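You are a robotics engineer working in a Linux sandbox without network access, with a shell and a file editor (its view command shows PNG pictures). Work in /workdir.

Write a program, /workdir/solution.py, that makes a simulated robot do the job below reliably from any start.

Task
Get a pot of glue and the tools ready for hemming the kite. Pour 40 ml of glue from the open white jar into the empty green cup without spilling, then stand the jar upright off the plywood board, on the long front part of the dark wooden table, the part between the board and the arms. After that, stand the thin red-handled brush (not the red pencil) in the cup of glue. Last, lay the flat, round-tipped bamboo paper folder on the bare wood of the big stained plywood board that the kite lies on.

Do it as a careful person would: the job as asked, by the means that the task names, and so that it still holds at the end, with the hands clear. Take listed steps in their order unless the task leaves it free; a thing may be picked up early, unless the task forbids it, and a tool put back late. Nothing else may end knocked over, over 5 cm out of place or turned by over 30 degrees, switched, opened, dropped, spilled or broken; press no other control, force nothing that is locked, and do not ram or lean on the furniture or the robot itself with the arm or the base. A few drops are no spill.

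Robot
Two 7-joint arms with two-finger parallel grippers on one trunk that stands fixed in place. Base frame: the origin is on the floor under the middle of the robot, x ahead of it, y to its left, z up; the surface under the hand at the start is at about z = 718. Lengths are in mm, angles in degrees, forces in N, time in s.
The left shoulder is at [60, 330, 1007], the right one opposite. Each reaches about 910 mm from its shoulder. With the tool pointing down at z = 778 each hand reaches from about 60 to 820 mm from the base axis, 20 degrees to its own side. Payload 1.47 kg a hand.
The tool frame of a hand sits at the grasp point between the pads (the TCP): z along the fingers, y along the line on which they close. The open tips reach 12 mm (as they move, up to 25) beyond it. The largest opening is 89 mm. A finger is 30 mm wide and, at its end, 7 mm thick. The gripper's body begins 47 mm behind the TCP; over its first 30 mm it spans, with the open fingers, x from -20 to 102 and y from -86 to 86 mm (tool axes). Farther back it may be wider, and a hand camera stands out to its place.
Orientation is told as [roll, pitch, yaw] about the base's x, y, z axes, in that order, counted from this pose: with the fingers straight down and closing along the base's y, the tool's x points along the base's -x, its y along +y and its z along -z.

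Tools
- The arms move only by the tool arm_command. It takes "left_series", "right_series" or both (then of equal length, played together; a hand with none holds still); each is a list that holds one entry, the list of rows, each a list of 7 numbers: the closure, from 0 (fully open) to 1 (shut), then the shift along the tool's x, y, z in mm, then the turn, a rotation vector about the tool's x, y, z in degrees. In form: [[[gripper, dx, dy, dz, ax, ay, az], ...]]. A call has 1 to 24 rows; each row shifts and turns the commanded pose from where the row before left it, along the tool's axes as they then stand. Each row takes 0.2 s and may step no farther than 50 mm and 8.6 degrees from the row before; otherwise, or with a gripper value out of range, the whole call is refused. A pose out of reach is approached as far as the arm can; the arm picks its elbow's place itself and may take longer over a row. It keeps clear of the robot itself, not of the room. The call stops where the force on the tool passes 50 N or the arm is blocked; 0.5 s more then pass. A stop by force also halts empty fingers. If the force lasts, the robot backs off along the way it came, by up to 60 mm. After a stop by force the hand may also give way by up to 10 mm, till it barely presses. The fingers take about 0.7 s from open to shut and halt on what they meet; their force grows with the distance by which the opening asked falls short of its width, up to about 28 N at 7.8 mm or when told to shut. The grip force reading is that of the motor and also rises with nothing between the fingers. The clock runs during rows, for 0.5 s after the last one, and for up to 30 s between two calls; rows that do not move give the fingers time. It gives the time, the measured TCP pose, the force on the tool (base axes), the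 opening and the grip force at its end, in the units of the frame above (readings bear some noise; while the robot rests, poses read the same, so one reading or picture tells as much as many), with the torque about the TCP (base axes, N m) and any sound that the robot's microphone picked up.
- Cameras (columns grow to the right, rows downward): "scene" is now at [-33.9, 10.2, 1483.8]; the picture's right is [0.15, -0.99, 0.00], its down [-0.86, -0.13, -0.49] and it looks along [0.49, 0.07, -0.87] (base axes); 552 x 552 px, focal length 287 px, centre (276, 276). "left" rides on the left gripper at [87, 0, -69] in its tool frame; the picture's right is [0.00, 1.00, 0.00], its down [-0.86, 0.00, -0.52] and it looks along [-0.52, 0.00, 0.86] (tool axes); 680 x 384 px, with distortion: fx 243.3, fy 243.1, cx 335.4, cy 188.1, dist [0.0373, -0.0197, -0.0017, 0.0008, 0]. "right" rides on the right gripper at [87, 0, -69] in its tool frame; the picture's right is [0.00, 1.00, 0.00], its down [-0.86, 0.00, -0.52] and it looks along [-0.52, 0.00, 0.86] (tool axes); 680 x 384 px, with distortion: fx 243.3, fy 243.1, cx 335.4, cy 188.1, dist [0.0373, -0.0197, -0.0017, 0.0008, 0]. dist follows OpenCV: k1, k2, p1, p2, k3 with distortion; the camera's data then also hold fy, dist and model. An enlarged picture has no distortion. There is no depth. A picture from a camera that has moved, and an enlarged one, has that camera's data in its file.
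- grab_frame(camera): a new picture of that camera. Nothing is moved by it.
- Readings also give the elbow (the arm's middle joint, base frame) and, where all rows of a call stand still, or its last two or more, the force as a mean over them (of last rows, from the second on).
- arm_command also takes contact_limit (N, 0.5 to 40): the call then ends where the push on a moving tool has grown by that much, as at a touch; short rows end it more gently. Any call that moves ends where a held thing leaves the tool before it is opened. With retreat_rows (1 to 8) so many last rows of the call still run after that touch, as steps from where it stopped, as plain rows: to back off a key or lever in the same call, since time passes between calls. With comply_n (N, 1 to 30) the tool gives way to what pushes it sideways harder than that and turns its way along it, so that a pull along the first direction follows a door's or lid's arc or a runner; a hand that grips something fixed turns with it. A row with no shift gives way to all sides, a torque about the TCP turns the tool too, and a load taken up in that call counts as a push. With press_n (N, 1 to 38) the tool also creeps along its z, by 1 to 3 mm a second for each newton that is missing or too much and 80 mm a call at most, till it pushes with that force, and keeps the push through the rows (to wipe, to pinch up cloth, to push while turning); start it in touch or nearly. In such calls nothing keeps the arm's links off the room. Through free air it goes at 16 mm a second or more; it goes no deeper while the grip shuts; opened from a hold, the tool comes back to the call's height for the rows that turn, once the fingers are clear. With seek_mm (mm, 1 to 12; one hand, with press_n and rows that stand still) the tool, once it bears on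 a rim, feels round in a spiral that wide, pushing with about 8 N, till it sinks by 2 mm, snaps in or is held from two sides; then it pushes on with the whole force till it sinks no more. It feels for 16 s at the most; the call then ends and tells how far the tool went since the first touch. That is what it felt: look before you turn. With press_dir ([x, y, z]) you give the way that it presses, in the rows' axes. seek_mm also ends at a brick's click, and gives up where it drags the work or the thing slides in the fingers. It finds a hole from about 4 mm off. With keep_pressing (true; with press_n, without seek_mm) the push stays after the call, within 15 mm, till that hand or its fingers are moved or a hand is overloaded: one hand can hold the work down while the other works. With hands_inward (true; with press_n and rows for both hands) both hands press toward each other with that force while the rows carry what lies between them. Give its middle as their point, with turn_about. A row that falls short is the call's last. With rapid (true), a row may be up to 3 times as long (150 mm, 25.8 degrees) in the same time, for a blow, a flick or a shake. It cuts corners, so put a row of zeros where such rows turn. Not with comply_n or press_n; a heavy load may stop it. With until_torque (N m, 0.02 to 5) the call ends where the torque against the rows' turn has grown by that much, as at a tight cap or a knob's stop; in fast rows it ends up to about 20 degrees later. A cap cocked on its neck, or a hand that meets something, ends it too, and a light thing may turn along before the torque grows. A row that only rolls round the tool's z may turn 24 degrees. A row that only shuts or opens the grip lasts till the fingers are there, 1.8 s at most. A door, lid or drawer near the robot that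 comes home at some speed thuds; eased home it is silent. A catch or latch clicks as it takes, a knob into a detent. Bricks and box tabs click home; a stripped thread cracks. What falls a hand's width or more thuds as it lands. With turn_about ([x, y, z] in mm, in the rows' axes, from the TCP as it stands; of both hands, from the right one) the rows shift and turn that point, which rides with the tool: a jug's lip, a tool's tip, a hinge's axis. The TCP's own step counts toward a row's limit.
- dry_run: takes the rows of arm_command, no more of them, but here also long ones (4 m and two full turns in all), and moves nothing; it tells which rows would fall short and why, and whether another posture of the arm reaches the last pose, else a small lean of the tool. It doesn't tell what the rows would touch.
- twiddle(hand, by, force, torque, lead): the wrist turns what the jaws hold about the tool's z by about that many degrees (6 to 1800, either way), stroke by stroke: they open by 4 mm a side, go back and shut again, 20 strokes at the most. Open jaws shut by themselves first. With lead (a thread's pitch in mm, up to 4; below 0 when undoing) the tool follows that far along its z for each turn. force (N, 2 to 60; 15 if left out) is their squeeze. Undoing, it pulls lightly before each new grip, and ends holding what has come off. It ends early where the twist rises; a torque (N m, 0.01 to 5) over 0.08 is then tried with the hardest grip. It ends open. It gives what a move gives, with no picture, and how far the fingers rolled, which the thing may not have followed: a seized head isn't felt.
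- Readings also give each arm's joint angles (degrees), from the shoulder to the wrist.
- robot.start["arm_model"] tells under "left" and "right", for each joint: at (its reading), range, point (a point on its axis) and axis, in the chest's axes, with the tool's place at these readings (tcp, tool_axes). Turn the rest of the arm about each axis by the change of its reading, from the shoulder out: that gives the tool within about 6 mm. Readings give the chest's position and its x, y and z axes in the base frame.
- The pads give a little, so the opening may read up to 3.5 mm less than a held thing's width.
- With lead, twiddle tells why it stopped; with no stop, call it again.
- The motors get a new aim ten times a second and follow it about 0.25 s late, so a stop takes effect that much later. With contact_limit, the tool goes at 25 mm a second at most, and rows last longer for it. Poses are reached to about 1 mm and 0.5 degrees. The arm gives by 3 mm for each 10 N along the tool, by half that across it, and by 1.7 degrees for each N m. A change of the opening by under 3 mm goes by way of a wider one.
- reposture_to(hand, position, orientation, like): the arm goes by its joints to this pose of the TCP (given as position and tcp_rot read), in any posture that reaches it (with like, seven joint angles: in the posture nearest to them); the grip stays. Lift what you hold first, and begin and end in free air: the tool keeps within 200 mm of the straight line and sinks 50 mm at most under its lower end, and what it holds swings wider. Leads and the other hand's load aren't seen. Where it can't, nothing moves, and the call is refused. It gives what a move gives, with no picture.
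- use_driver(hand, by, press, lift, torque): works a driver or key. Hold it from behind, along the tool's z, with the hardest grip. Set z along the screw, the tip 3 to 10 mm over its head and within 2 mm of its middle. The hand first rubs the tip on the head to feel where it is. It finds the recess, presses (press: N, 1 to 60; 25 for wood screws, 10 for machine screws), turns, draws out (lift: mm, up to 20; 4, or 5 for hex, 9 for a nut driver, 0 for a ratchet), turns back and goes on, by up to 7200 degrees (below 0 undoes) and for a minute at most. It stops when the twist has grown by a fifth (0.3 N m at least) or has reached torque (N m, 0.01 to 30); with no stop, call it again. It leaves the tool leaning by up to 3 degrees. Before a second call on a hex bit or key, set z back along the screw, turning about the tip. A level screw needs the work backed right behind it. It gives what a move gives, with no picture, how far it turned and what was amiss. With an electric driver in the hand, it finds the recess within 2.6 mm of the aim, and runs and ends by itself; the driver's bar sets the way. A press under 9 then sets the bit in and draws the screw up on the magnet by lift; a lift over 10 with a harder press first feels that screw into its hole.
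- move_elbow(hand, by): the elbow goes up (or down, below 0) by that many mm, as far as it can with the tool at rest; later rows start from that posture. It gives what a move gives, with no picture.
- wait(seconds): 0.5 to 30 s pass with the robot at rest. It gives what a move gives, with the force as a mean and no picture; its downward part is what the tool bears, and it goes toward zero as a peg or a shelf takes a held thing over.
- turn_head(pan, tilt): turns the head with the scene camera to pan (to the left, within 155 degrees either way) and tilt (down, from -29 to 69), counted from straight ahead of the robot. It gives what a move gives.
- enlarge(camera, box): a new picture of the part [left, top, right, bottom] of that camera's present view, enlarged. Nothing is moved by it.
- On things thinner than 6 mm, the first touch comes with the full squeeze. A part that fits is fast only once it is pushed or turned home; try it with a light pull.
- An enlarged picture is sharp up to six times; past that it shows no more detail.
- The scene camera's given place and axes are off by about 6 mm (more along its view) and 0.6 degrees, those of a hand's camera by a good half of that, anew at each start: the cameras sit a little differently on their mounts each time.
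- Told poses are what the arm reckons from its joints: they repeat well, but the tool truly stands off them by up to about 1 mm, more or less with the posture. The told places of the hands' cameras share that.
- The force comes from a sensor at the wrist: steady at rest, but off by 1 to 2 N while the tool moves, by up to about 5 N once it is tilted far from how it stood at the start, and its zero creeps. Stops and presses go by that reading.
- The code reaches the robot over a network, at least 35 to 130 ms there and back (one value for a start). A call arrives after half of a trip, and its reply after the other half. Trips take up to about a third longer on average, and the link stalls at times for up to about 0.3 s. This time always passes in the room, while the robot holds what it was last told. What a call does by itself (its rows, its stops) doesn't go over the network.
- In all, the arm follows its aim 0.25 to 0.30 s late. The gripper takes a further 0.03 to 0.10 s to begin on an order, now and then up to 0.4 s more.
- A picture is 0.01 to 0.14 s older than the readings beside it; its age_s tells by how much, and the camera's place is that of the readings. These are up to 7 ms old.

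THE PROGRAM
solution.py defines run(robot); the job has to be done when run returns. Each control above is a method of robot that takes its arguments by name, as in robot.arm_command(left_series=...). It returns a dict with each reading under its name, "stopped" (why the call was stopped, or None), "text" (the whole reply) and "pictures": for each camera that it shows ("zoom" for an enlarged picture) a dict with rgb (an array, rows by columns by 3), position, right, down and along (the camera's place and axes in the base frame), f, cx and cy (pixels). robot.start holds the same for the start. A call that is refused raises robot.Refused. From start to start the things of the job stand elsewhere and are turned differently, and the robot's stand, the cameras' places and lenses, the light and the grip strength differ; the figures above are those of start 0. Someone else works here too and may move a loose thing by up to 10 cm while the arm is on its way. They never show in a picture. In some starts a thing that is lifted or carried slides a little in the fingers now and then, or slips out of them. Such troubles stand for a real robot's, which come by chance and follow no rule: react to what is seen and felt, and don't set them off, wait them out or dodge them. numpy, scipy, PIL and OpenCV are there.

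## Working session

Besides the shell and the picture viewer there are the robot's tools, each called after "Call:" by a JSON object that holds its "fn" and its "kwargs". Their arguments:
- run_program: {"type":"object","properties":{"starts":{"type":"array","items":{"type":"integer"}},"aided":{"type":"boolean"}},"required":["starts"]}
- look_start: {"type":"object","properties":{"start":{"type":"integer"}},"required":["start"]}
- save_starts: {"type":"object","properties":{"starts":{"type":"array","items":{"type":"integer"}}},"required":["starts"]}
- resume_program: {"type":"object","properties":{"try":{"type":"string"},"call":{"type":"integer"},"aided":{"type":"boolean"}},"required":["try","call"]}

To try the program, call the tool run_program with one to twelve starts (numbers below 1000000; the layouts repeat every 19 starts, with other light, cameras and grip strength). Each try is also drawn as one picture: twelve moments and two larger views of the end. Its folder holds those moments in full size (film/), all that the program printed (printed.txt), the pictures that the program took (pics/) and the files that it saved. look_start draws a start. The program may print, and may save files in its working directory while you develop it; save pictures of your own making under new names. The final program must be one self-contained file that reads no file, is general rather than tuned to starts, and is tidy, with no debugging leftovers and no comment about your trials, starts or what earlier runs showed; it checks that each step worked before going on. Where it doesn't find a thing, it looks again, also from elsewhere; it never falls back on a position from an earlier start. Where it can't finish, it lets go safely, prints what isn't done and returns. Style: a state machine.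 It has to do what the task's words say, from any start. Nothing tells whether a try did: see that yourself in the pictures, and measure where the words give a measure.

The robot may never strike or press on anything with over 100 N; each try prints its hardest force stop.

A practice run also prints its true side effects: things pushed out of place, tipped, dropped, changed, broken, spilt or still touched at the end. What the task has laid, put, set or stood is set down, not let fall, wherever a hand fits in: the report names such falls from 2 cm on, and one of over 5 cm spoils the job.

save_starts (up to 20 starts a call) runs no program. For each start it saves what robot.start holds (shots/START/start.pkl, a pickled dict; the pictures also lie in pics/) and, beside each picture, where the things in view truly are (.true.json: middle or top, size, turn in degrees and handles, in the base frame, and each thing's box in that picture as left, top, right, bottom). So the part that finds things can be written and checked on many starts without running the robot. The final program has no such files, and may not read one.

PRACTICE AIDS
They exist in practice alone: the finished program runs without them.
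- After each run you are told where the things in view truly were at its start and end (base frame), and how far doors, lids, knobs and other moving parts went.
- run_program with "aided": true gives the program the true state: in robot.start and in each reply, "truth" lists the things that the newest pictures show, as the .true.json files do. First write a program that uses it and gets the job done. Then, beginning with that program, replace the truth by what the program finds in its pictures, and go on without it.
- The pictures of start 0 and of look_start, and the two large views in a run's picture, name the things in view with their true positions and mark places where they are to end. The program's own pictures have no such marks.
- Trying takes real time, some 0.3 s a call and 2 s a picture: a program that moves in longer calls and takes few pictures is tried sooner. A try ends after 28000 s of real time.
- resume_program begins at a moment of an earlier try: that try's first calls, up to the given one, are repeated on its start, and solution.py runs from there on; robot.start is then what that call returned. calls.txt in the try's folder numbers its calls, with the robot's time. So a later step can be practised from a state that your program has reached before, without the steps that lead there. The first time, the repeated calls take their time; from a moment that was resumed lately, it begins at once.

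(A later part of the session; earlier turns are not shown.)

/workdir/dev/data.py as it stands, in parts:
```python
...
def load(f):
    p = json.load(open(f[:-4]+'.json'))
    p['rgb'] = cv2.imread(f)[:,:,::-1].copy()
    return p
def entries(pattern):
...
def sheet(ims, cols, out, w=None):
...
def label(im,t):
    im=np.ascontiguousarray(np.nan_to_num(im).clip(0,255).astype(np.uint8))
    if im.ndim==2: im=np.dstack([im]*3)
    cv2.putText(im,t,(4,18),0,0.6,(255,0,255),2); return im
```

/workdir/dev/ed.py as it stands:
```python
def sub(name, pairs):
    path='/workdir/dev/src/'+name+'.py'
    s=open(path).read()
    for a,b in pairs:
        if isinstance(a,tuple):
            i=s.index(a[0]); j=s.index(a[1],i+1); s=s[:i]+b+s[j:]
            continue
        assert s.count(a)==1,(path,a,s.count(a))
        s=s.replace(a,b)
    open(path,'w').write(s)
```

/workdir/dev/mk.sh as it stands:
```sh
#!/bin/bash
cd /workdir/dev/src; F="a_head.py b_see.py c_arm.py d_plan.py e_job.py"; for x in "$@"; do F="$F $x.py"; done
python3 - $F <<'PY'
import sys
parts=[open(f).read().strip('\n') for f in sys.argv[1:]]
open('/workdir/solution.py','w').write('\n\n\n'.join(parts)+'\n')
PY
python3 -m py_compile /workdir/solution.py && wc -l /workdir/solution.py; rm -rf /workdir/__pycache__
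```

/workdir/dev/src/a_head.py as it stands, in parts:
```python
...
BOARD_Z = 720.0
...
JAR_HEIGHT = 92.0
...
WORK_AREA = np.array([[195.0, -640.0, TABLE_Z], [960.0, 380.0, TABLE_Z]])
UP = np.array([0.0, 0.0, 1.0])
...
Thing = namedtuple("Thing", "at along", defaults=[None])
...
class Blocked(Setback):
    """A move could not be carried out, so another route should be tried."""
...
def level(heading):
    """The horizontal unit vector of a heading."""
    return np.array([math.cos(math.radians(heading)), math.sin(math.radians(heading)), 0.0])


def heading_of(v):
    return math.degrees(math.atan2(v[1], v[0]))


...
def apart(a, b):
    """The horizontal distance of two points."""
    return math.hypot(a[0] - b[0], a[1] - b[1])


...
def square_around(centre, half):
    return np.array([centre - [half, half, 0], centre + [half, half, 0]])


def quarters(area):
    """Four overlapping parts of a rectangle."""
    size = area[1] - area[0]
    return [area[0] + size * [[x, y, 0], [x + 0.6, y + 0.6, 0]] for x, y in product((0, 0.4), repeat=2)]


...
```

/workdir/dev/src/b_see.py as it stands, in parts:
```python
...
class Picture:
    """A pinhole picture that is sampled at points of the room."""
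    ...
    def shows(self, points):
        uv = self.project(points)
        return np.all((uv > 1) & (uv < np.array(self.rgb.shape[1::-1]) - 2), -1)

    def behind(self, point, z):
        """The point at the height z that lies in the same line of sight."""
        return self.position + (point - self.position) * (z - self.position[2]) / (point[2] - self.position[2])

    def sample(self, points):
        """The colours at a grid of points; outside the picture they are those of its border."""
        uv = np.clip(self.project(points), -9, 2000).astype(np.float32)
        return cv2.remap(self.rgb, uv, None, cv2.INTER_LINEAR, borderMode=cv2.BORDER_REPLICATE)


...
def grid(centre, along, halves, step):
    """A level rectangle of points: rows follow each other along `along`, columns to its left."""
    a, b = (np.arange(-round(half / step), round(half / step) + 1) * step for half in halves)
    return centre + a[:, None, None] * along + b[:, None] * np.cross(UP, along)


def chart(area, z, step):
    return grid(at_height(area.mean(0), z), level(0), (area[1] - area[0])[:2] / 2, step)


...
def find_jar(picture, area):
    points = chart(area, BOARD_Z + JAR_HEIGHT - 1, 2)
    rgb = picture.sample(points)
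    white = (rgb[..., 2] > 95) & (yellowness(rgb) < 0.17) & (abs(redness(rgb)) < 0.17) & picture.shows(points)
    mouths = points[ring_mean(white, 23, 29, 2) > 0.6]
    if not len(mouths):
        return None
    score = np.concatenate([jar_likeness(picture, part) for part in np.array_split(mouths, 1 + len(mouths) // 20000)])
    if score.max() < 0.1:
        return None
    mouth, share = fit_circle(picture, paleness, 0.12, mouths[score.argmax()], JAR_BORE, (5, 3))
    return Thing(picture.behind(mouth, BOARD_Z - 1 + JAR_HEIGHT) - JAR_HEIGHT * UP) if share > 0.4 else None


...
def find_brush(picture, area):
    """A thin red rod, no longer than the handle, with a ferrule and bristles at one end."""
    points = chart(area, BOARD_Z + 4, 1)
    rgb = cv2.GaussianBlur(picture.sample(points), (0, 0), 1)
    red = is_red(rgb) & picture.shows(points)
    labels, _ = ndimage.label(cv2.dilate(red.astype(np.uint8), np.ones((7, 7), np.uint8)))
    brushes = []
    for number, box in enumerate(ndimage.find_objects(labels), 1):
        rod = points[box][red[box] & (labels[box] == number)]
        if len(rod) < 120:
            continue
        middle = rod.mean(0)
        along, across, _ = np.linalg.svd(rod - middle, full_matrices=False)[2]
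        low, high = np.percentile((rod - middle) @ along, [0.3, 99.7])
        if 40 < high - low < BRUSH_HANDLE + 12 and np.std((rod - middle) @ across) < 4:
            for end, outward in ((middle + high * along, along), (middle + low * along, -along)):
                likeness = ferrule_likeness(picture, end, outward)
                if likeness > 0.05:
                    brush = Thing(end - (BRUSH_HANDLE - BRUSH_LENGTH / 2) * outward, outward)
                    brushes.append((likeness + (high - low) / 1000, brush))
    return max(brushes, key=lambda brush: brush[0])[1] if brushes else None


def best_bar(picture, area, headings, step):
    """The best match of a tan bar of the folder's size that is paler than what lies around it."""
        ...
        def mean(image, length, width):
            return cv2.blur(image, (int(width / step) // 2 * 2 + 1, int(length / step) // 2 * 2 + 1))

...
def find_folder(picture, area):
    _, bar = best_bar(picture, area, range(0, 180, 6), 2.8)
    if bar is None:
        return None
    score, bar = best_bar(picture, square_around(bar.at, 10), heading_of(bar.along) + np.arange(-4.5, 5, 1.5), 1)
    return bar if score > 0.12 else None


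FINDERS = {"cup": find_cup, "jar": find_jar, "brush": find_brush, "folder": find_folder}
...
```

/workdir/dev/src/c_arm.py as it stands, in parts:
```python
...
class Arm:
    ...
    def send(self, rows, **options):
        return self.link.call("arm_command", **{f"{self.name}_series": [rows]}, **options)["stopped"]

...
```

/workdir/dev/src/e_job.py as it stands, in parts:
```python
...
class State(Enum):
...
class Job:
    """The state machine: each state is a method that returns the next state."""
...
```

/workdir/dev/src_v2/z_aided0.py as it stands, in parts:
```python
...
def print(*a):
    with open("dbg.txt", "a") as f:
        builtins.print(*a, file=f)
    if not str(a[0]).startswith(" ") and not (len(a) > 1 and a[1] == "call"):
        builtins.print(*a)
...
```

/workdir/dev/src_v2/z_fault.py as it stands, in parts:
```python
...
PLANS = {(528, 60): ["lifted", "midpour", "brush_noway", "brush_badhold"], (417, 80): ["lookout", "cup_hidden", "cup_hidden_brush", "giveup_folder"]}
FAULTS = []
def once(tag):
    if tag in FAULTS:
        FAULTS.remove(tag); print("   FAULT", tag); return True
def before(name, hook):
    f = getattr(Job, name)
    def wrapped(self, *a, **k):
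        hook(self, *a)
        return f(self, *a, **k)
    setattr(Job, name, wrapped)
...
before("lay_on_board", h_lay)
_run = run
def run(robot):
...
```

```bash
cd /workdir; cat > dev/p4.py <<'E'
import sys, pickle; sys.path.insert(0,'/workdir/dev')
from data import *
exec(''.join(open('/workdir/dev/src/'+n+'.py').read() for n in ('a_head','b_see','c_arm','d_plan')))
out=[]; rng=np.random.default_rng(0)
def refine(P,area):
    _, bar = best_bar(P, area, range(0, 180, 6), 2.8)
    if bar is None: return None
    return best_bar(P, square_around(bar.at, 10), heading_of(bar.along) + np.arange(-4.5, 5, 1.5), 1)
for e in entries(sys.argv[1]):
    if e['held'] or e['run']=='014_start25' and e['n']>120: continue
    if not ((e['camera']=='scene' and e['state']=='SURVEY' and e['k']>=1) or e['state'].startswith('TAKE')): continue
    P=Picture(load(e['file'])); t=e['truth']['folder']
    if t and P.shows(grid(np.array(t['centre']),level(t['yaw']),(85,20),10)).all():
        r=refine(P,square_around(np.array(t['centre']),35))
        if r and r[1]: out.append(dict(true=True,run=e['run'],n=e['n'],cam=e['camera'],state=e['state'],k=e['k'],file=e['file'],score=r[0],at=r[1].at,along=r[1].along,err=apart(r[1].at,t['centre']),onboard=t['centre'][0]>600))
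    if e['k']<=1 or rng.random()<0.25:
        for area in quarters(WORK_AREA):
            if P.shows(chart(area,720,20)).mean()<0.3: continue
            r=refine(P,area)
            if r and r[1] and (t is None or apart(r[1].at,t['centre'])>110):
                out.append(dict(true=False,run=e['run'],n=e['n'],cam=e['camera'],state=e['state'],k=e['k'],file=e['file'],score=r[0],at=r[1].at,along=r[1].along))
pickle.dump(out,open(sys.argv[2],'wb'))
E
(timeout 570 python3 dev/p4.py '010*' /tmp/f1.pkl &) ; timeout 570 python3 dev/p4.py '01[45]*' /tmp/f2.pkl; sleep 5; ls -la /tmp/f?.pkl; cat /tmp/a.txt | tail -5
```

```text
-rw-r--r-- 1 agent agent 91561 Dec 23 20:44 /tmp/f1.pkl
-rw-r--r-- 1 agent agent 94087 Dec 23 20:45 /tmp/f2.pkl
POST 18 -180.0 right [657.  90.] 91 -5
(reloc True 0.1) (reloc True 0.3) POST 18 -180.0 left [703.  55.] 116 5
(reloc True 0.4) (reloc True 6.5) POST 15 -230.0 left [738.  95.] 18 -8
(reloc True 0.2) (reloc True 0.1) (reloc True 1.9) POST 6 -280.0 right [660. -16.] 10 -5
brush bad 0 of 200 time q50/90/max [0.1 0.1 0.9]
```

```bash
cd /workdir; cat > dev/p5.py <<'E'
import sys, pickle; sys.path.insert(0,'/workdir/dev')
from data import *
exec(''.join(open('/workdir/dev/src/'+n+'.py').read() for n in ('a_head','b_see','c_arm','d_plan')))
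D=pickle.load(open('/tmp/f1.pkl','rb'))+pickle.load(open('/tmp/f2.pkl','rb'))
q=lambda x:np.quantile(x,[0,.05,.5,.95,1]).round(2) if len(x) else None
for cam in (True,False):
    S=[d for d in D if (d['cam']=='scene')==cam]
    for name,f in (('table',lambda d:d['true'] and not d['onboard']),('board',lambda d:d['true'] and d['onboard']),('false',lambda d:not d['true'])):
        x=[d['score'] for d in S if f(d)]; print('scene' if cam else 'hand',name,len(x),q(x))
def crop(d): 
    P=Picture(load(d['file'])); return label(P.sample(grid(d['at'],d['along'],(110,50),0.7)),f"{d['score']:.2f}{d['cam'][0]}")
T=sorted([d for d in D if d['true']],key=lambda d:d['score'])[:26]; F=sorted([d for d in D if not d['true']],key=lambda d:-d['score'])[:52:2]
sheet([crop(d) for d in T+F],13,'/workdir/pics/m.png')
E
python3 dev/p5.py
```

```text
scene table 217 [0.52 0.53 0.73 0.77 0.77]
scene board 42 [0.51 0.51 0.57 0.62 0.63]
scene false 269 [0.11 0.19 0.24 0.32 0.45]
hand table 74 [-0.05  0.19  0.73  0.74  0.75]
hand board 4 [0.61 0.61 0.64 0.65 0.65]
hand false 284 [0.12 0.22 0.25 0.35 0.63]
```

View /workdir/pics/m.png

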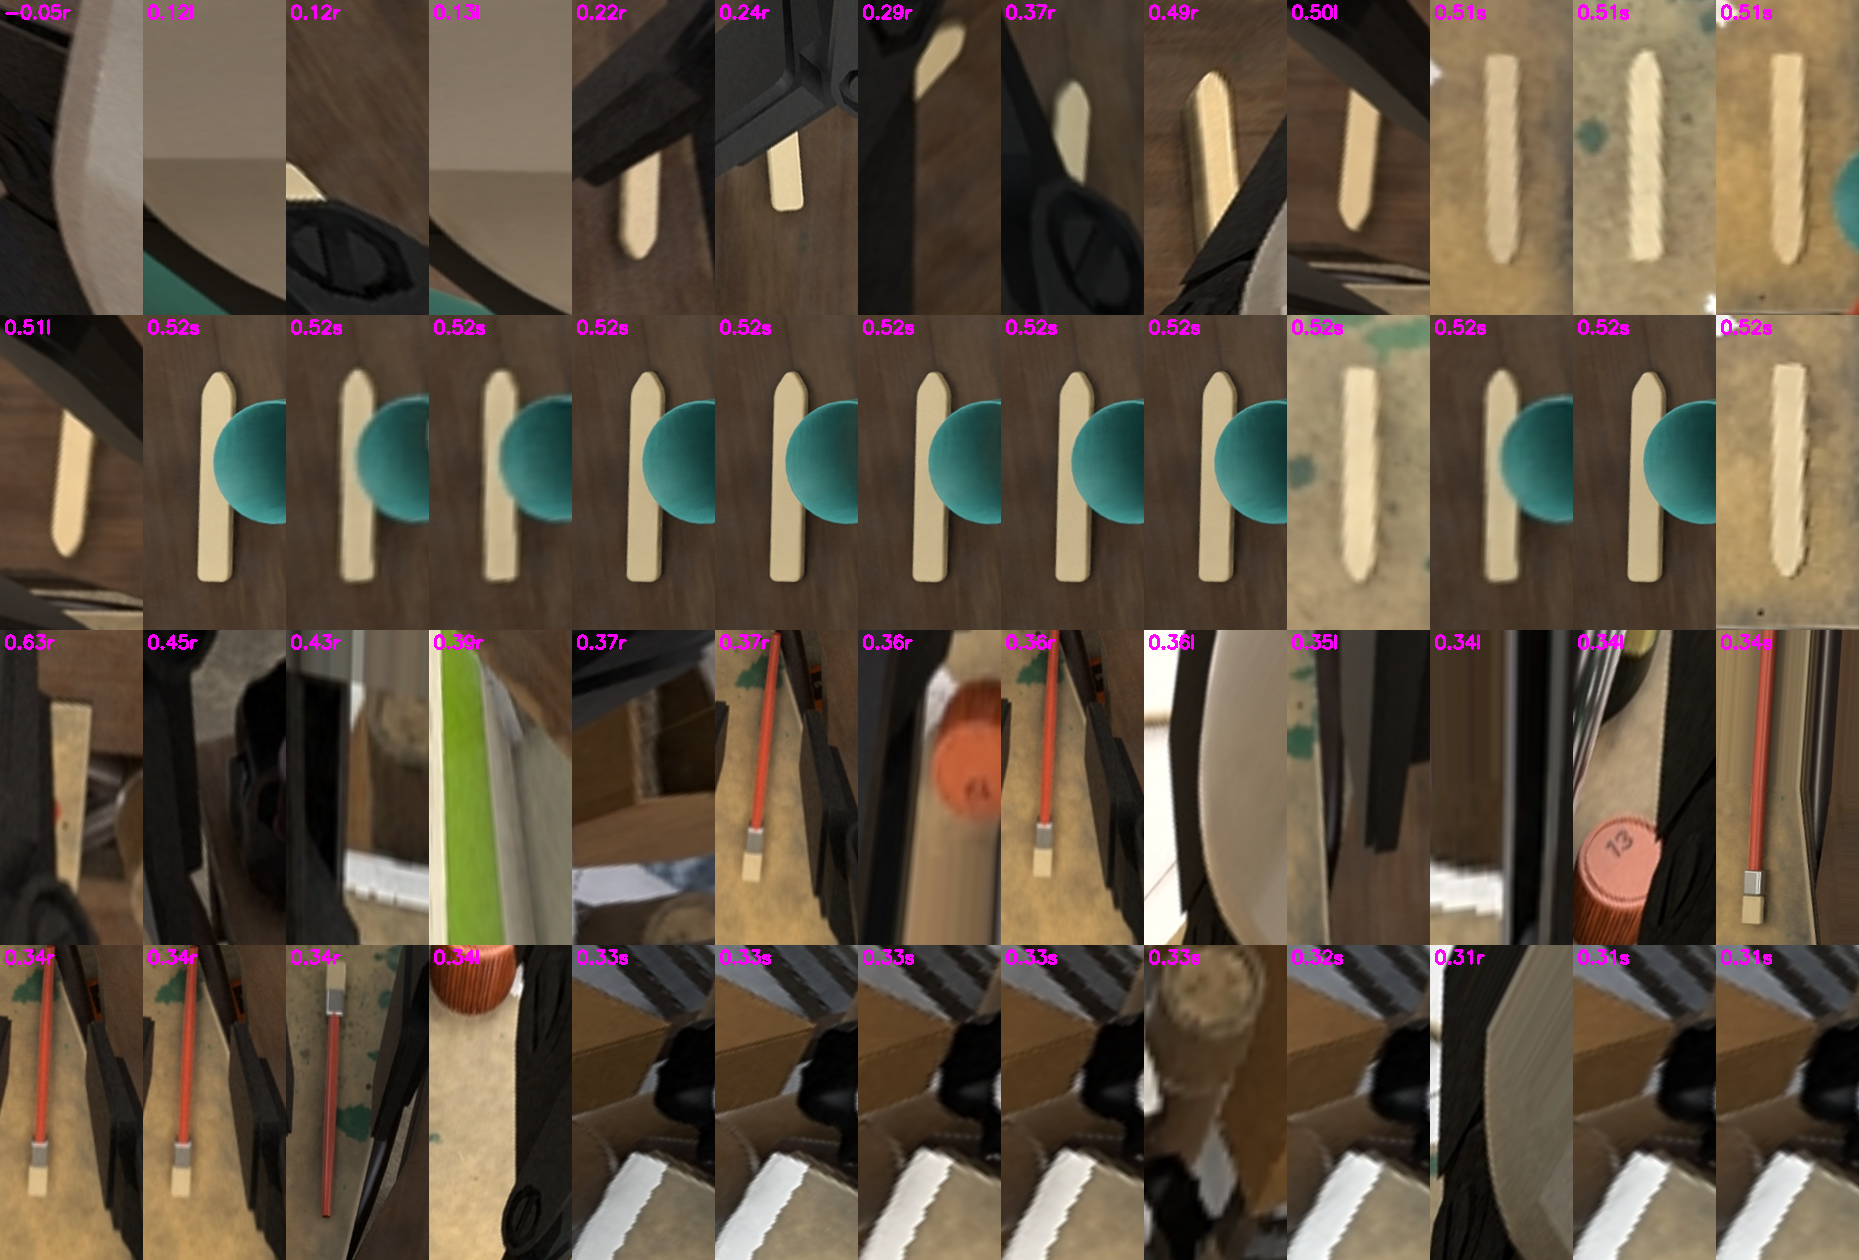

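```bash
cd /workdir; sed -i 's/return bar if score > 0.12 else None/return bar if score > 0.42 else None/' dev/src/b_see.py; cat > dev/p6.py <<'E'
import sys, pickle; sys.path.insert(0,'/workdir/dev')
from data import *
src=''.join(open('/workdir/dev/src/'+n+'.py').read() for n in ('a_head','b_see','c_arm','d_plan'))
src=src.replace("    return Thing(picture.behind(mouth, BOARD_Z - 1","    INFO[:]=score.max(),share\n    return Thing(picture.behind(mouth, BOARD_Z - 1").replace("    return max(brushes, key","    INFO[:]=max([b[0] for b in brushes]+[0]),0\n    return max(brushes, key")
exec(src); INFO=[0,0]; R={}
for e in entries('01[045]*'):
    if e['held'] or e['run']=='014_start25' and e['n']>80: continue
    if not ((e['camera']=='scene' and e['state']=='SURVEY' and e['k']>=1) or e['state'].startswith('TAKE')): continue
    P=Picture(load(e['file']))
    for name in ('jar','brush'):
        t=e['truth'][name]
        if name=='brush' and t and t['centre'][2]>750: continue
        for area in quarters(WORK_AREA):
            if P.shows(chart(area,720,20)).mean()<0.05: continue
            r=FINDERS[name](P,area)
            if r: R.setdefault((name,e['camera']=='scene',bool(t) and apart(r.at,t['centre'])<45),[]).append(list(INFO))
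for k,v in sorted(R.items()): print(k,len(v),np.quantile(v,[0,.01,.05,.5,.95,1],axis=0).T.round(2).tolist())
E
timeout 570 python3 dev/p6.py
```

```text
('brush', False, False) 15 [[0.11, 0.11, 0.11, 0.16, 0.17, 0.18], [0.0, 0.0, 0.0, 0.0, 0.0, 0.0]]
('brush', False, True) 165 [[0.15, 0.18, 0.29, 0.43, 0.49, 0.49], [0.0, 0.0, 0.0, 0.0, 0.0, 0.0]]
('brush', True, False) 3 [[0.32, 0.32, 0.32, 0.33, 0.35, 0.35], [0.0, 0.0, 0.0, 0.0, 0.0, 0.0]]
('brush', True, True) 305 [[0.2, 0.22, 0.37, 0.45, 0.48, 0.49], [0.0, 0.0, 0.0, 0.0, 0.0, 0.0]]
('jar', False, True) 148 [[0.14, 0.2, 0.24, 0.42, 0.5, 0.5], [0.41, 0.44, 0.64, 0.91, 0.97, 0.99]]
('jar', True, False) 13 [[0.12, 0.12, 0.13, 0.14, 0.18, 0.18], [0.41, 0.41, 0.42, 0.47, 0.53, 0.53]]
('jar', True, True) 252 [[0.22, 0.32, 0.4, 0.47, 0.5, 0.5], [0.56, 0.66, 0.83, 0.92, 0.99, 1.0]]
```

```bash
cd /workdir; python3 - <<'E'
import sys; sys.path.insert(0,'dev')
from ed import sub
sub('b_see',[('''    return Thing(picture.behind(mouth, BOARD_Z - 1 + JAR_HEIGHT) - JAR_HEIGHT * UP) if share > 0.4 else None
''','''    if share < max(0.4, 0.1 / score.max()):
        return None
    return Thing(picture.behind(mouth, BOARD_Z - 1 + JAR_HEIGHT) - JAR_HEIGHT * UP)
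''')])
E
cat > dev/p6.py <<'E'
import sys, pickle; sys.path.insert(0,'/workdir/dev')
from data import *
src=''.join(open('/workdir/dev/src/'+n+'.py').read() for n in ('a_head','b_see','c_arm','d_plan'))
src=src.replace("    return max(brushes, key","    INFO[:]=max([b[0] for b in brushes]+[0]),0\n    return max(brushes, key")
exec(src); INFO=[0,0]; F=[]; T=[]
for e in entries('01[045]*'):
    if e['held'] or e['run']=='014_start25' and e['n']>80: continue
    if not ((e['camera']=='scene' and e['state']=='SURVEY' and e['k']>=1) or e['state'].startswith('TAKE')): continue
    P=Picture(load(e['file'])); t=e['truth']['brush']
    if t and t['centre'][2]>750: continue
    for area in quarters(WORK_AREA):
        if P.shows(chart(area,720,20)).mean()<0.05: continue
        r=find_brush(P,area)
        if r: (T if t and apart(r.at,t['centre'])<45 else F).append((INFO[0],label(P.sample(grid(r.at,r.along,(110,50),0.7)),f"{INFO[0]:.2f}{e['camera'][0]}")))
sheet([x[1] for x in sorted(T,key=lambda x:x[0])[:13]+sorted(F,key=lambda x:-x[0])[:13]],13,'/workdir/pics/m.png')
print(len(T),len(F))
E
timeout 570 python3 dev/p6.py
```

```text
470 18
```

View /workdir/pics/m.png

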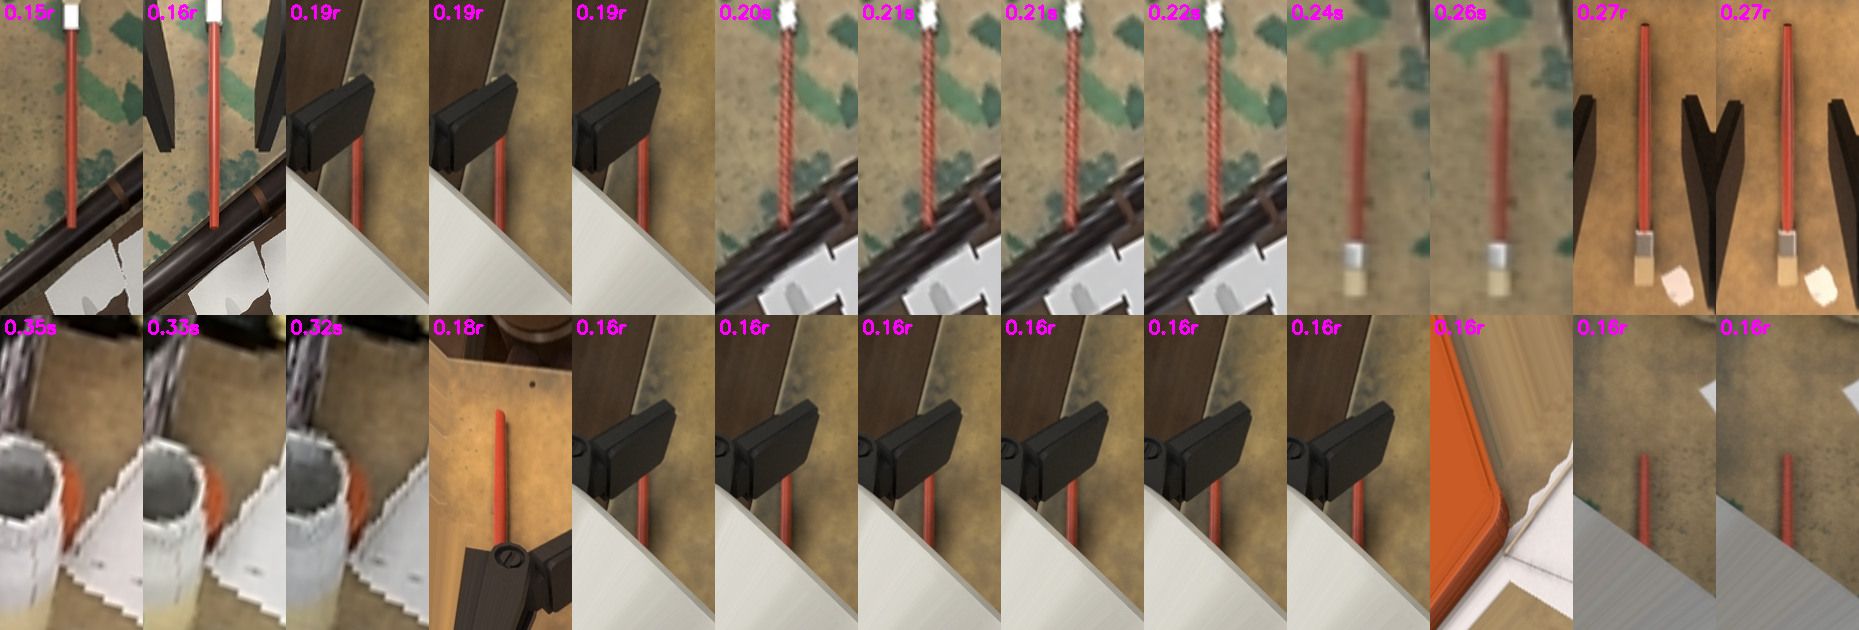

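```bash
cd /workdir; python3 - <<'E'
s=open('dev/src/z_fault.py').read()
a=s.index('PLANS ='); b=s.index('FAULTS = []')
s=s[:a]+'PLANS = {(528, 60): ["blind_brush", "blind_folder"], (417, 80): ["turned_jar"], (474, -81): ["left_brush", "brush_blocked", "brush_badhold", "blind_folder"]}\n'+s[b:]
s=s.replace('_run = run','''_locate = Job.locate
def locate(self, name, overview):
    if not once("blind_" + name): return _locate(self, name, overview)
    f = FINDERS[name]
    FINDERS[name] = lambda picture, area: None if picture.position[2] > 1400 else f(picture, area)
    try:
        r = _locate(self, name, overview); print("   found by hand", CUR["n"], name, err(name, r)); return r
    finally: FINDERS[name] = f
Job.locate = locate
def h_take(self):
    if once("left_brush"): self.blocks[State.TAKE_BRUSH] = 1
before("take_brush", h_take)
def h_bring(self):
    if once("brush_blocked"): raise Blocked("injected")
before("bring_brush", h_bring)
def h_down(self):
    if once("turned_jar"):
        global jar_down_routes
        g = jar_down_routes
        jar_down_routes = lambda *a: g(*a) if a[-1] else iter(())
before("set_jar_down", h_down)
_run = run''')
open('dev/src/z_fault.py','w').write(s)
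E
dev/mk.sh z_log z_fault
```

```text
1746 /workdir/solution.py
```

Call:
{"fn": "run_program", "kwargs": {"starts": [0,3,25], "aided": true}}

```text
start 0: the program ran to its end; ended at 227 s after 185 calls; force stops 0; side effects: none; picture: runs/016_start0/film.png
truly, at the start (base frame, mm): glue jar middle [719.0, 20.0, 766.0], turned 116.0 degrees; rinse cup middle [528.0, 60.0, 761.0], turned 35.0 degrees; bench front leaf top [375.0, 98.0, 718.0], turned -90.0 degrees; glue brush middle [677.0, -249.0, 723.0], turned -84.0 degrees; bamboo paper folder middle [488.0, -126.0, 721.0], turned -5.0 degrees; plywood work board top [910.0, -180.0, 720.0], turned -90.0 degrees; paper offcut middle [490.0, -287.0, 720.0], its own corners [[468.0, -248.0, 718.0], [478.0, -300.0, 722.0], [507.0, -330.0, 718.0], [499.0, -226.0, 718.0]], 100% lying open; paper offcut middle [522.0, -253.0, 719.0], its own corners [[500.0, -223.0, 718.0], [469.0, -245.0, 718.0], [558.0, -286.0, 718.0], [555.0, -253.0, 718.0]], 100% lying open; paper offcut middle [552.0, -220.0, 719.0], its own corners [[532.0, -207.0, 723.0], [535.0, -244.0, 719.0], [567.0, -255.0, 718.0], [568.0, -195.0, 718.0]], 100% lying open; paper offcut middle [485.0, -358.0, 720.0], its own corners [[449.0, -344.0, 718.0], [460.0, -370.0, 718.0], [494.0, -373.0, 721.0], [518.0, -345.0, 718.0]], 100% lying open
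truly, at the end (base frame, mm): glue jar middle [385.0, 249.0, 764.0], turned 143.0 degrees; rinse cup middle [529.0, 59.0, 761.0], turned 36.0 degrees; bench front leaf top [375.0, 98.0, 718.0], turned -90.0 degrees; glue brush middle [521.0, 82.0, 793.0], turned -71.0 degrees; bamboo paper folder middle [674.0, -206.0, 723.0], turned -90.0 degrees; plywood work board top [910.0, -180.0, 720.0], turned -90.0 degrees; thread spool middle [485.0, 570.0, 739.0], turned -90.0 degrees; clothes peg middle [495.0, 640.0, 723.0], turned -70.0 degrees; clothes peg middle [570.0, 650.0, 723.0], turned -20.0 degrees; pencil middle [630.0, 590.0, 722.0], turned -2.0 degrees; line spool middle [505.0, -428.0, 738.0], turned -70.0 degrees; small open bag middle [505.0, -428.0, 734.0]
BRING_BRUSH: the right arm was stopped: stopped in row 9 (right hand): the held thing left
All done; the cup holds about 41 ml of glue.
END t 224.6

start 3: the program ran to its end; ended at 240 s after 192 calls; force stops 0; side effects: none; picture: runs/016_start3/film.png
truly, at the start (base frame, mm): glue jar middle [808.0, 20.0, 766.0], turned 102.0 degrees; rinse cup middle [417.0, 80.0, 761.0], turned 58.0 degrees; bench front leaf top [375.0, 97.0, 718.0], turned -90.0 degrees; glue brush middle [661.0, -213.0, 723.0], turned 78.0 degrees; bamboo paper folder middle [511.0, 93.0, 721.0], turned -101.0 degrees; plywood work board top [910.0, -180.0, 720.0], turned -90.0 degrees; paper offcut middle [522.0, -253.0, 719.0], its own corners [[500.0, -223.0, 718.0], [469.0, -246.0, 718.0], [558.0, -286.0, 718.0], [555.0, -253.0, 718.0]], 100% lying open; paper offcut middle [490.0, -287.0, 720.0], its own corners [[468.0, -248.0, 718.0], [478.0, -300.0, 722.0], [507.0, -330.0, 718.0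], [499.0, -226.0, 718.0]], 100% lying open; paper offcut middle [552.0, -220.0, 719.0], its own corners [[532.0, -207.0, 723.0], [535.0, -244.0, 719.0], [567.0, -255.0, 718.0], [568.0, -196.0, 718.0]], 100% lying open; paper offcut middle [547.0, -314.0, 720.0], its own corners [[542.0, -289.0, 718.0], [533.0, -330.0, 718.0], [558.0, -323.0, 720.0], [559.0, -303.0, 718.0]], 100% lying open; paper offcut middle [523.0, -335.0, 720.0], its own corners [[502.0, -327.0, 719.0], [507.0, -337.0, 719.0], [545.0, -350.0, 718.0], [531.0, -328.0, 718.0]], 100% lying open; paper offcut middle [485.0, -358.0, 720.0], its own corners [[449.0, -344.0, 718.0], [460.0, -370.0, 718.0], [494.0, -373.0, 721.0], [518.0, -345.0, 718.0]], 100% lying open; line spool middle [505.0, -428.0, 738.0], turned -70.0 degrees; small open bag middle [505.0, -428.0, 734.0]; paper scrap middle [713.0, -67.0, 721.0], its own corners [[700.0, -63.0, 720.0], [715.0, -80.0, 720.0], [724.0, -74.0, 720.0], [712.0, -53.0, 720.0]], 100% lying open
truly, at the end (base frame, mm): glue jar middle [262.0, 233.0, 764.0], turned 152.0 degrees; rinse cup middle [417.0, 80.0, 761.0], turned 58.0 degrees; bench front leaf top [375.0, 97.0, 718.0], turned -90.0 degrees; glue brush middle [395.0, 95.0, 796.0], turned -31.0 degrees; bamboo paper folder middle [674.0, -188.0, 723.0], turned -90.0 degrees; plywood work board top [910.0, -180.0, 720.0], turned -90.0 degrees; thread spool middle [485.0, 570.0, 739.0], turned -90.0 degrees; clothes peg middle [495.0, 640.0, 723.0], turned -70.0 degrees; clothes peg middle [570.0, 650.0, 723.0], turned -20.0 degrees; pencil middle [630.0, 590.0, 722.0], turned -2.0 degrees; line spool middle [505.0, -428.0, 738.0], turned -70.0 degrees; small open bag middle [505.0, -428.0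, 734.0]
TAKE_BRUSH: the right arm was stopped: stopped in row 2 (right hand): the held thing left 
BRING_BRUSH: the brush does not lie well in the fingers
PUT_BACK: the right arm was stopped: stopped in row 1 (right hand): the held thing left th
All done; the cup holds about 37 ml of glue.
END t 237.4

start 25: the program ran to its end; ended at 284 s after 215 calls; force stops 0; side effects: none; picture: runs/016_start25/film.png
truly, at the start (base frame, mm): glue jar middle [817.0, -104.0, 766.0], turned -58.0 degrees; rinse cup middle [474.0, -81.0, 761.0], turned 92.0 degrees; bench front leaf top [375.0, -3.0, 718.0], turned -90.0 degrees; glue brush middle [678.0, -75.0, 723.0], turned -83.0 degrees; bamboo paper folder middle [322.0, -359.0, 721.0], turned -144.0 degrees; plywood work board top [910.0, -280.0, 720.0], turned -90.0 degrees; paper offcut middle [490.0, -387.0, 720.0], its own corners [[468.0, -348.0, 718.0], [478.0, -400.0, 722.0], [507.0, -430.0, 718.0], [499.0, -326.0, 718.0]], 100% lying open; paper offcut middle [522.0, -353.0, 719.0], its own corners [[500.0, -323.0, 718.0], [469.0, -346.0, 718.0], [558.0, -386.0, 718.0], [555.0, -353.0, 718.0]], 100% lying open; paper offcut middle [552.0, -320.0, 719.0], its own corners [[532.0, -307.0, 723.0], [535.0, -344.0, 719.0], [567.0, -355.0, 718.0], [568.0, -296.0, 718.0]], 100% lying open; paper offcut middle [485.0, -458.0, 720.0], its own corners [[449.0, -444.0, 718.0], [460.0, -470.0, 718.0], [494.0, -473.0, 721.0], [518.0, -445.0, 718.0]], 100% lying open; paper offcut middle [523.0, -435.0, 720.0], its own corners [[502.0, -427.0, 719.0], [507.0, -437.0, 719.0], [545.0, -450.0, 718.0], [531.0, -428.0, 718.0]], 100% lying open; paper offcut middle [547.0, -414.0, 720.0], its own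 corners [[542.0, -389.0, 718.0], [533.0, -430.0, 718.0], [558.0, -423.0, 720.0], [559.0, -403.0, 718.0]], 100% lying open
truly, at the end (base frame, mm): glue jar middle [291.0, 121.0, 764.0], turned -1.0 degrees; rinse cup middle [474.0, -81.0, 761.0], turned 92.0 degrees; bench front leaf top [375.0, -3.0, 718.0], turned -90.0 degrees; glue brush middle [475.0, -106.0, 793.0], turned 99.0 degrees; bamboo paper folder middle [693.0, -62.0, 723.0], turned -120.0 degrees; plywood work board top [910.0, -280.0, 720.0], turned -90.0 degrees; line spool middle [505.0, -528.0, 738.0], turned -70.0 degrees; small open bag middle [505.0, -528.0, 734.0]; clothes peg middle [495.0, 540.0, 723.0], turned -70.0 degrees; thread spool middle [485.0, 470.0, 739.0], turned -90.0 degrees; clothes peg middle [570.0, 550.0, 723.0], turned -20.0 degrees; paper offcut middle [485.0, -458.0, 720.0], its own corners [[449.0, -444.0, 718.0], [460.0, -470.0, 718.0], [494.0, -473.0, 721.0], [518.0, -445.0, 718.0]], 100% lying open; paper offcut middle [523.0, -435.0, 720.0], its own corners [[502.0, -427.0, 719.0], [507.0, -437.0, 719.0], [545.0, -450.0, 718.0], [531.0, -428.0, 718.0]], 100% lying open
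BRING_BRUSH: injected
STAND_BRUSH: injected
LAY_FOLDER: the folder has left the fingers
RECOVER: the right arm was stopped: stopped in row 2 (right hand): the held thing left the
All done; the cup holds about 41 ml of glue.
END t 281.2
```

```bash
cd /workdir; for s in 0 3 25; do echo == $s; grep -v "   jar \|glimpse\|confirm\|^POUR" runs/016_start$s/dbg.txt | sed 's/stopped in row/r/; s/the force on the tool changed by as much.*\] \[/touch [/; s/arm_command //; s/ cpu [0-9]*//' | cut -c1-150 | awk '/SET_JAR_DOWN/{f=1} f||/level/'; done
```

```text
== 0
   level 33 BRING_JAR tilt 0.0 true 62 ml 0.3 True hold [ 51.    0.  -20.6] 22.0
   level 38 POUR tilt 78.0 true 78 ml 0.0 True hold [ 51.    0.  -20.6] 22.0
   level 42 POUR tilt 84.0 true 84 ml 20.6 True hold [ 51.    0.  -20.6] 22.0
   level 46 POUR tilt 88.9 true 89 ml 37.6 True hold [ 51.    0.  -20.6] 22.0
   level 50 POUR tilt 90.0 true 90 ml 46.4 True hold [ 51.    0.  -20.6] 22.0
   level 53 CHECK_LEVEL tilt 90.0 true 62 ml 40.9 True hold [ 51.    0.  -20.6] 22.0
SET_JAR_DOWN call 53 t 61.6 right [47, 32, -17, 96, 19, 55, -94] w 65.5
   stop 61 r 17 (right hand): touch [0.3, 0.3, -0.3]
SURVEY call 64 t 81.8 right [32, 11, 17, 124, 107, 39, -134] w 88.9
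   moved 67 SURVEY jar [384.0, 249.0, 806.0] 144.0 -> [385.0, 249.0, 764.0] 143.0 0
   FAULT blind_brush
   found by hand 90 brush [1.6 8.4]
TAKE_BRUSH call 91 t 114.8 right [-32, 0, -13, 98, 0, 82, -45] w 88.9
   stop 100 r 12 (right hand): touch [-0.2, 0.1, 0.4]
BRING_BRUSH call 104 t 134.3 right [11, 41, 2, 88, -2, 51, -83] w 6.6
   brush 105 [-137.9    0.    19.5] -1.3
   stop 107 r 9 (right hand): the held thing left the tool; the commanded  [606.4, -142.6, 788.0] [-0.1, -0.2, 0.0]
BRING_BRUSH: the right arm was stopped: r 9 (right hand): the held thing left the tool; the commanded pose is now the measured one
RECOVER call 107 t 136.9 right [14, 34, 6, 102, -3, 45, -86] w 0.0
SURVEY call 109 t 139.9 right [12, 21, 8, 91, -2, 68, -87] w 0.0
   moved 112 SURVEY brush [674.0, -250.0, 766.0] -84.0 -> [657.0, -227.0, 723.0] -81.0 5
TAKE_BRUSH call 118 t 142.9 right [-40, 0, -5, 98, 0, 82, -45] w 0.0
   stop 127 r 13 (right hand): touch [-0.1, 0.0, 0.3]
BRING_BRUSH call 131 t 162.9 right [13, 38, 2, 93, -2, 48, -83] w 6.6
   brush 132 [-136.9    0.    18.9] -1.5
   head [-2.6  6.   0. ]
STAND_BRUSH call 136 t 167.0 right [-9, 31, 26, 99, 33, 61, -115] w 6.6
   brush 137 [-134.1    0.    18.2] -1.8
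   brush 139 [-132.9    0.    19.5] -1.3
SURVEY call 143 t 179.1 right [-11, 32, 34, 100, 54, 67, -120] w 38.1
   moved 146 SURVEY brush [517.0, 80.0, 912.0] -73.0 -> [521.0, 82.0, 793.0] -71.0 54
   FAULT blind_folder
   found by hand 157 folder [-3.3  5. ]
TAKE_FOLDER call 157 t 190.1 right [-41, 0, -4, 98, 0, 82, -45] w 38.1
   stop 166 r 13 (right hand): touch [0.2, 0.5, 0.0]
LAY_FOLDER call 170 t 208.8 right [0, 18, 26, 129, -14, 35, -139] w 22.0
   stop 173 r 13 (right hand): touch [0.5, 0.2, 0.1]
SURVEY call 177 t 221.8 right [7, 32, 8, 74, -4, 74, -76] w 50.0
   moved 180 SURVEY folder [488.0, -126.0, 721.0] -5.0 -> [674.0, -206.0, 723.0] -90.0 0
All done; the cup holds about 41 ml of glue.
END t 224.6
== 3
   level 33 BRING_JAR tilt 0.0 true 60 ml 0.0 True hold [ 51.    0.  -20.6] 22.0
   level 38 POUR tilt 78.0 true 77 ml 0.0 True hold [ 51.    0.  -20.6] 22.0
   level 42 POUR tilt 84.0 true 83 ml 22.5 True hold [ 51.    0.  -20.6] 22.0
   level 46 POUR tilt 88.4 true 87 ml 34.7 True hold [ 51.    0.  -20.6] 22.0
   level 50 POUR tilt 90.2 true 89 ml 43.5 True hold [ 51.    0.  -20.6] 22.0
   level 53 CHECK_LEVEL tilt 90.2 true 61 ml 37.2 True hold [ 51.    0.  -20.6] 22.0
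SET_JAR_DOWN call 53 t 65.1 right [46, 20, -5, 113, 10, 48, -89] w 65.5
   stop 61 r 13 (right hand): touch [2.4, -0.3, -0.1]
SURVEY call 64 t 84.3 right [38, 0, 21, 132, 90, 34, -116] w 88.7
   moved 67 SURVEY jar [260.0, 240.0, 807.0] 152.0 -> [262.0, 233.0, 764.0] 152.0 0
TAKE_BRUSH call 75 t 88.2 right [-32, 0, -13, 98, 0, 82, -46] w 88.7
   stop 84 r 12 (right hand): touch [0.4, 0.0, 0.0]
   stop 88 r 2 (right hand): the held thing left the tool; the commanded  [650.2, -259.8, 780.3] [0.3, 0.9, 0.3]
TAKE_BRUSH: the right arm was stopped: r 2 (right hand): the held thing left the tool; the commanded pose is now the measured one
RECOVER call 88 t 110.6 right [7, 37, 0, 97, 0, 46, 108] w 0.0
SURVEY call 90 t 113.6 right [8, 24, -1, 86, 1, 70, 108] w 0.0
TAKE_BRUSH call 101 t 118.5 right [-31, 0, -14, 98, 0, 81, -45] w 0.0
   stop 110 r 13 (right hand): touch [0.5, 0.0, 0.3]
BRING_BRUSH call 114 t 139.4 right [7, 36, -1, 97, 1, 47, 108] w 5.5
BRING_BRUSH: the brush does not lie well in the fingers
PUT_BACK call 115 t 139.4 right [7, 36, -1, 97, 1, 47, 108] w 5.5
   stop 116 r 1 (right hand): the held thing left the tool; the commanded  [650.9, -261.6, 784.0] [0.5, 0.1, -0.5]
PUT_BACK: the right arm was stopped: r 1 (right hand): the held thing left the tool; the commanded pose is now the measured one
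RECOVER call 116 t 140.6 right [7, 37, -1, 97, 1, 46, 108] w 0.0
SURVEY call 118 t 143.6 right [8, 25, -2, 85, 1, 70, 108] w 0.0
TAKE_BRUSH call 130 t 148.5 right [-31, 0, -14, 98, 0, 82, -45] w 0.0
   stop 139 r 12 (right hand): touch [-0.1, 0.1, 0.2]
BRING_BRUSH call 143 t 171.2 right [8, 38, -1, 94, 2, 48, 108] w 6.8
   brush 144 [-130.4    0.    13.3] -4.1
   head [-0.5  9.7  0. ]
STAND_BRUSH call 149 t 182.3 right [-8, 66, 60, 62, -12, 92, -110] w 6.8
   brush 150 [-129.1    0.    17.5] -2.2
   brush 152 [-128.     0.    18.8] -1.7
SURVEY call 156 t 194.6 right [-13, 66, 68, 73, 5, 92, -104] w 38.0
   moved 159 SURVEY brush [398.0, 92.0, 916.0] -32.0 -> [395.0, 95.0, 796.0] -31.0 90
TAKE_FOLDER call 164 t 197.8 right [-47, 0, 2, 98, 0, 82, -45] w 38.0
   stop 173 r 14 (right hand): touch [0.4, -0.2, 0.4]
LAY_FOLDER call 177 t 220.8 right [44, 50, 2, 74, -2, 57, -33] w 22.0
   stop 180 r 12 (right hand): touch [0.4, 0.0, 0.5]
SURVEY call 184 t 233.6 right [15, 36, 3, 69, -2, 76, -72] w 50.0
   moved 187 SURVEY folder [511.0, 93.0, 721.0] -101.0 -> [674.0, -188.0, 723.0] -90.0 0
All done; the cup holds about 37 ml of glue.
END t 237.4
== 25
   level 33 BRING_JAR tilt 0.0 true 62 ml 0.6 True hold [ 51.    0.  -20.6] 22.0
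   level 38 POUR tilt 78.0 true 78 ml 0.0 True hold [ 51.    0.  -20.6] 22.0
   level 42 POUR tilt 84.0 true 84 ml 17.5 True hold [ 51.    0.  -20.6] 22.0
   level 46 POUR tilt 89.6 true 89 ml 32.0 True hold [ 51.    0.  -20.6] 22.0
   level 50 POUR tilt 91.9 true 92 ml 40.4 True hold [ 51.    0.  -20.6] 22.0
   level 53 CHECK_LEVEL tilt 91.9 true 62 ml 41.1 True hold [ 51.    0.  -20.6] 22.0
SET_JAR_DOWN call 53 t 64.9 right [20, 8, 3, 128, 8, 42, -88] w 66.4
   stop 61 r 16 (right hand): touch [0.4, -0.2, 0.1]
SURVEY call 64 t 85.3 right [16, -5, 15, 143, 85, 66, -134] w 88.8
   moved 67 SURVEY jar [291.0, 122.0, 806.0] -1.0 -> [291.0, 121.0, 764.0] -1.0 0
   FAULT left_brush
TAKE_BRUSH call 73 t 89.2 right [-23, 0, -22, 98, 0, 81, -45] w 88.8
   stop 83 r 12 (left hand): touch [0.0, -0.2, 0.6]
   FAULT brush_blocked
BRING_BRUSH: injected
RECOVER call 87 t 112.9 left [26, 55, 2, 66, 10, 53, 118] w 6.7
BRING_BRUSH call 92 t 117.5 left [12, 16, -4, 98, 14, 63, 98] w 6.7
   brush 93 [-130.1    0.    49.6] 11.8
   head [-6.8 18.5  0. ]
STAND_BRUSH call 99 t 127.5 left [-18, 32, 48, 104, 6, 54, -94] w 6.7
   brush 100 [-129.8    0.    50.4] 12.1
   FAULT brush_badhold
STAND_BRUSH: injected
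PUT_BACK call 101 t 130.4 left [-28, 41, 66, 107, 35, 52, -107] w 6.7
   stop 107 r 4 (left hand): touch [0.0, -0.3, 0.0]
RECOVER call 108 t 150.7 left [25, 59, 4, 66, 9, 49, 118] w 36.7
SURVEY call 110 t 154.1 left [24, 29, 3, 81, 9, 63, 119] w 36.7
   moved 113 SURVEY brush [548.0, 55.0, 831.0] 65.0 -> [680.0, -74.0, 723.0] -84.0 2
TAKE_BRUSH call 119 t 159.4 left [-33, 1, -12, 98, 0, 82, -45] w 36.7
   stop 129 r 12 (left hand): touch [-0.2, 0.1, 0.4]
BRING_BRUSH call 133 t 181.7 left [26, 56, 2, 64, 11, 54, 117] w 6.7
   brush 134 [-132.2    0.    52.3] 12.7
   head [-12.2  18.2   0. ]
STAND_BRUSH call 140 t 191.9 left [-24, 5, 52, 133, 36, 33, -85] w 6.7
   brush 141 [-128.4    0.    55.3] 14.4
   brush 143 [-127.9    0.    55.9] 14.6
SURVEY call 147 t 203.9 left [-14, 4, 49, 127, 69, 35, -104] w 38.1
   moved 150 SURVEY brush [470.0, -96.0, 918.0] 96.0 -> [475.0, -106.0, 793.0] 99.0 54
   FAULT blind_folder
   found by hand 161 folder [0.4 0.5]
TAKE_FOLDER call 161 t 214.4 left [-47, 0, 2, 98, 0, 82, -45] w 38.1
   stop 170 r 13 (right hand): touch [0.2, -0.2, 0.9]
LAY_FOLDER call 174 t 232.3 right [-5, -18, -2, 171, -1, 27, -42] w 22.1
LAY_FOLDER: the folder has left the fingers
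RECOVER call 176 t 237.2 right [0, 43, 6, 90, -6, 46, -82] w 0.0
   stop 177 r 2 (right hand): the held thing left the tool; the commanded  [675.0, -282.7, 760.1] [0.8, 0.1, 1.0]
RECOVER: the right arm was stopped: r 2 (right hand): the held thing left the tool; the commanded pose is now the measured one
RECOVER call 177 t 238.1 right [0, 43, 6, 90, -6, 46, -82] w 0.0
SURVEY call 179 t 241.3 right [-1, 30, 8, 78, -4, 72, -83] w 0.0
   moved 182 SURVEY folder [322.0, -359.0, 721.0] -144.0 -> [675.0, -282.0, 723.0] -89.0 0
TAKE_FOLDER call 187 t 244.9 right [-40, 0, -5, 98, 0, 82, -45] w 0.0
   stop 196 r 12 (right hand): touch [0.5, 0.1, 0.3]
LAY_FOLDER call 200 t 265.0 right [2, 40, 3, 91, -2, 49, -85] w 22.1
   stop 203 r 13 (right hand): touch [0.7, 0.2, 0.5]
SURVEY call 207 t 277.8 right [22, 35, 0, 69, 0, 76, -37] w 50.1
   moved 210 SURVEY folder [675.0, -282.0, 723.0] -89.0 -> [693.0, -62.0, 723.0] -120.0 0
All done; the cup holds about 41 ml of glue.
END t 281.2
```

```bash
cd /workdir; cat dev/s1.py; python3 dev/s1.py 016_start3
```

```text
import sys; sys.path.insert(0,'/workdir/dev')
from data import *
ims=[]
for e in entries(sys.argv[1]):
    if 'tag' in e:
        im=load(e['file'])['rgb']; s=260/max(im.shape[:2]); ims.append(label(cv2.resize(im,None,fx=s,fy=s,interpolation=cv2.INTER_AREA),e['tag']))
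sheet(ims,7,'/workdir/pics/m.png')
```

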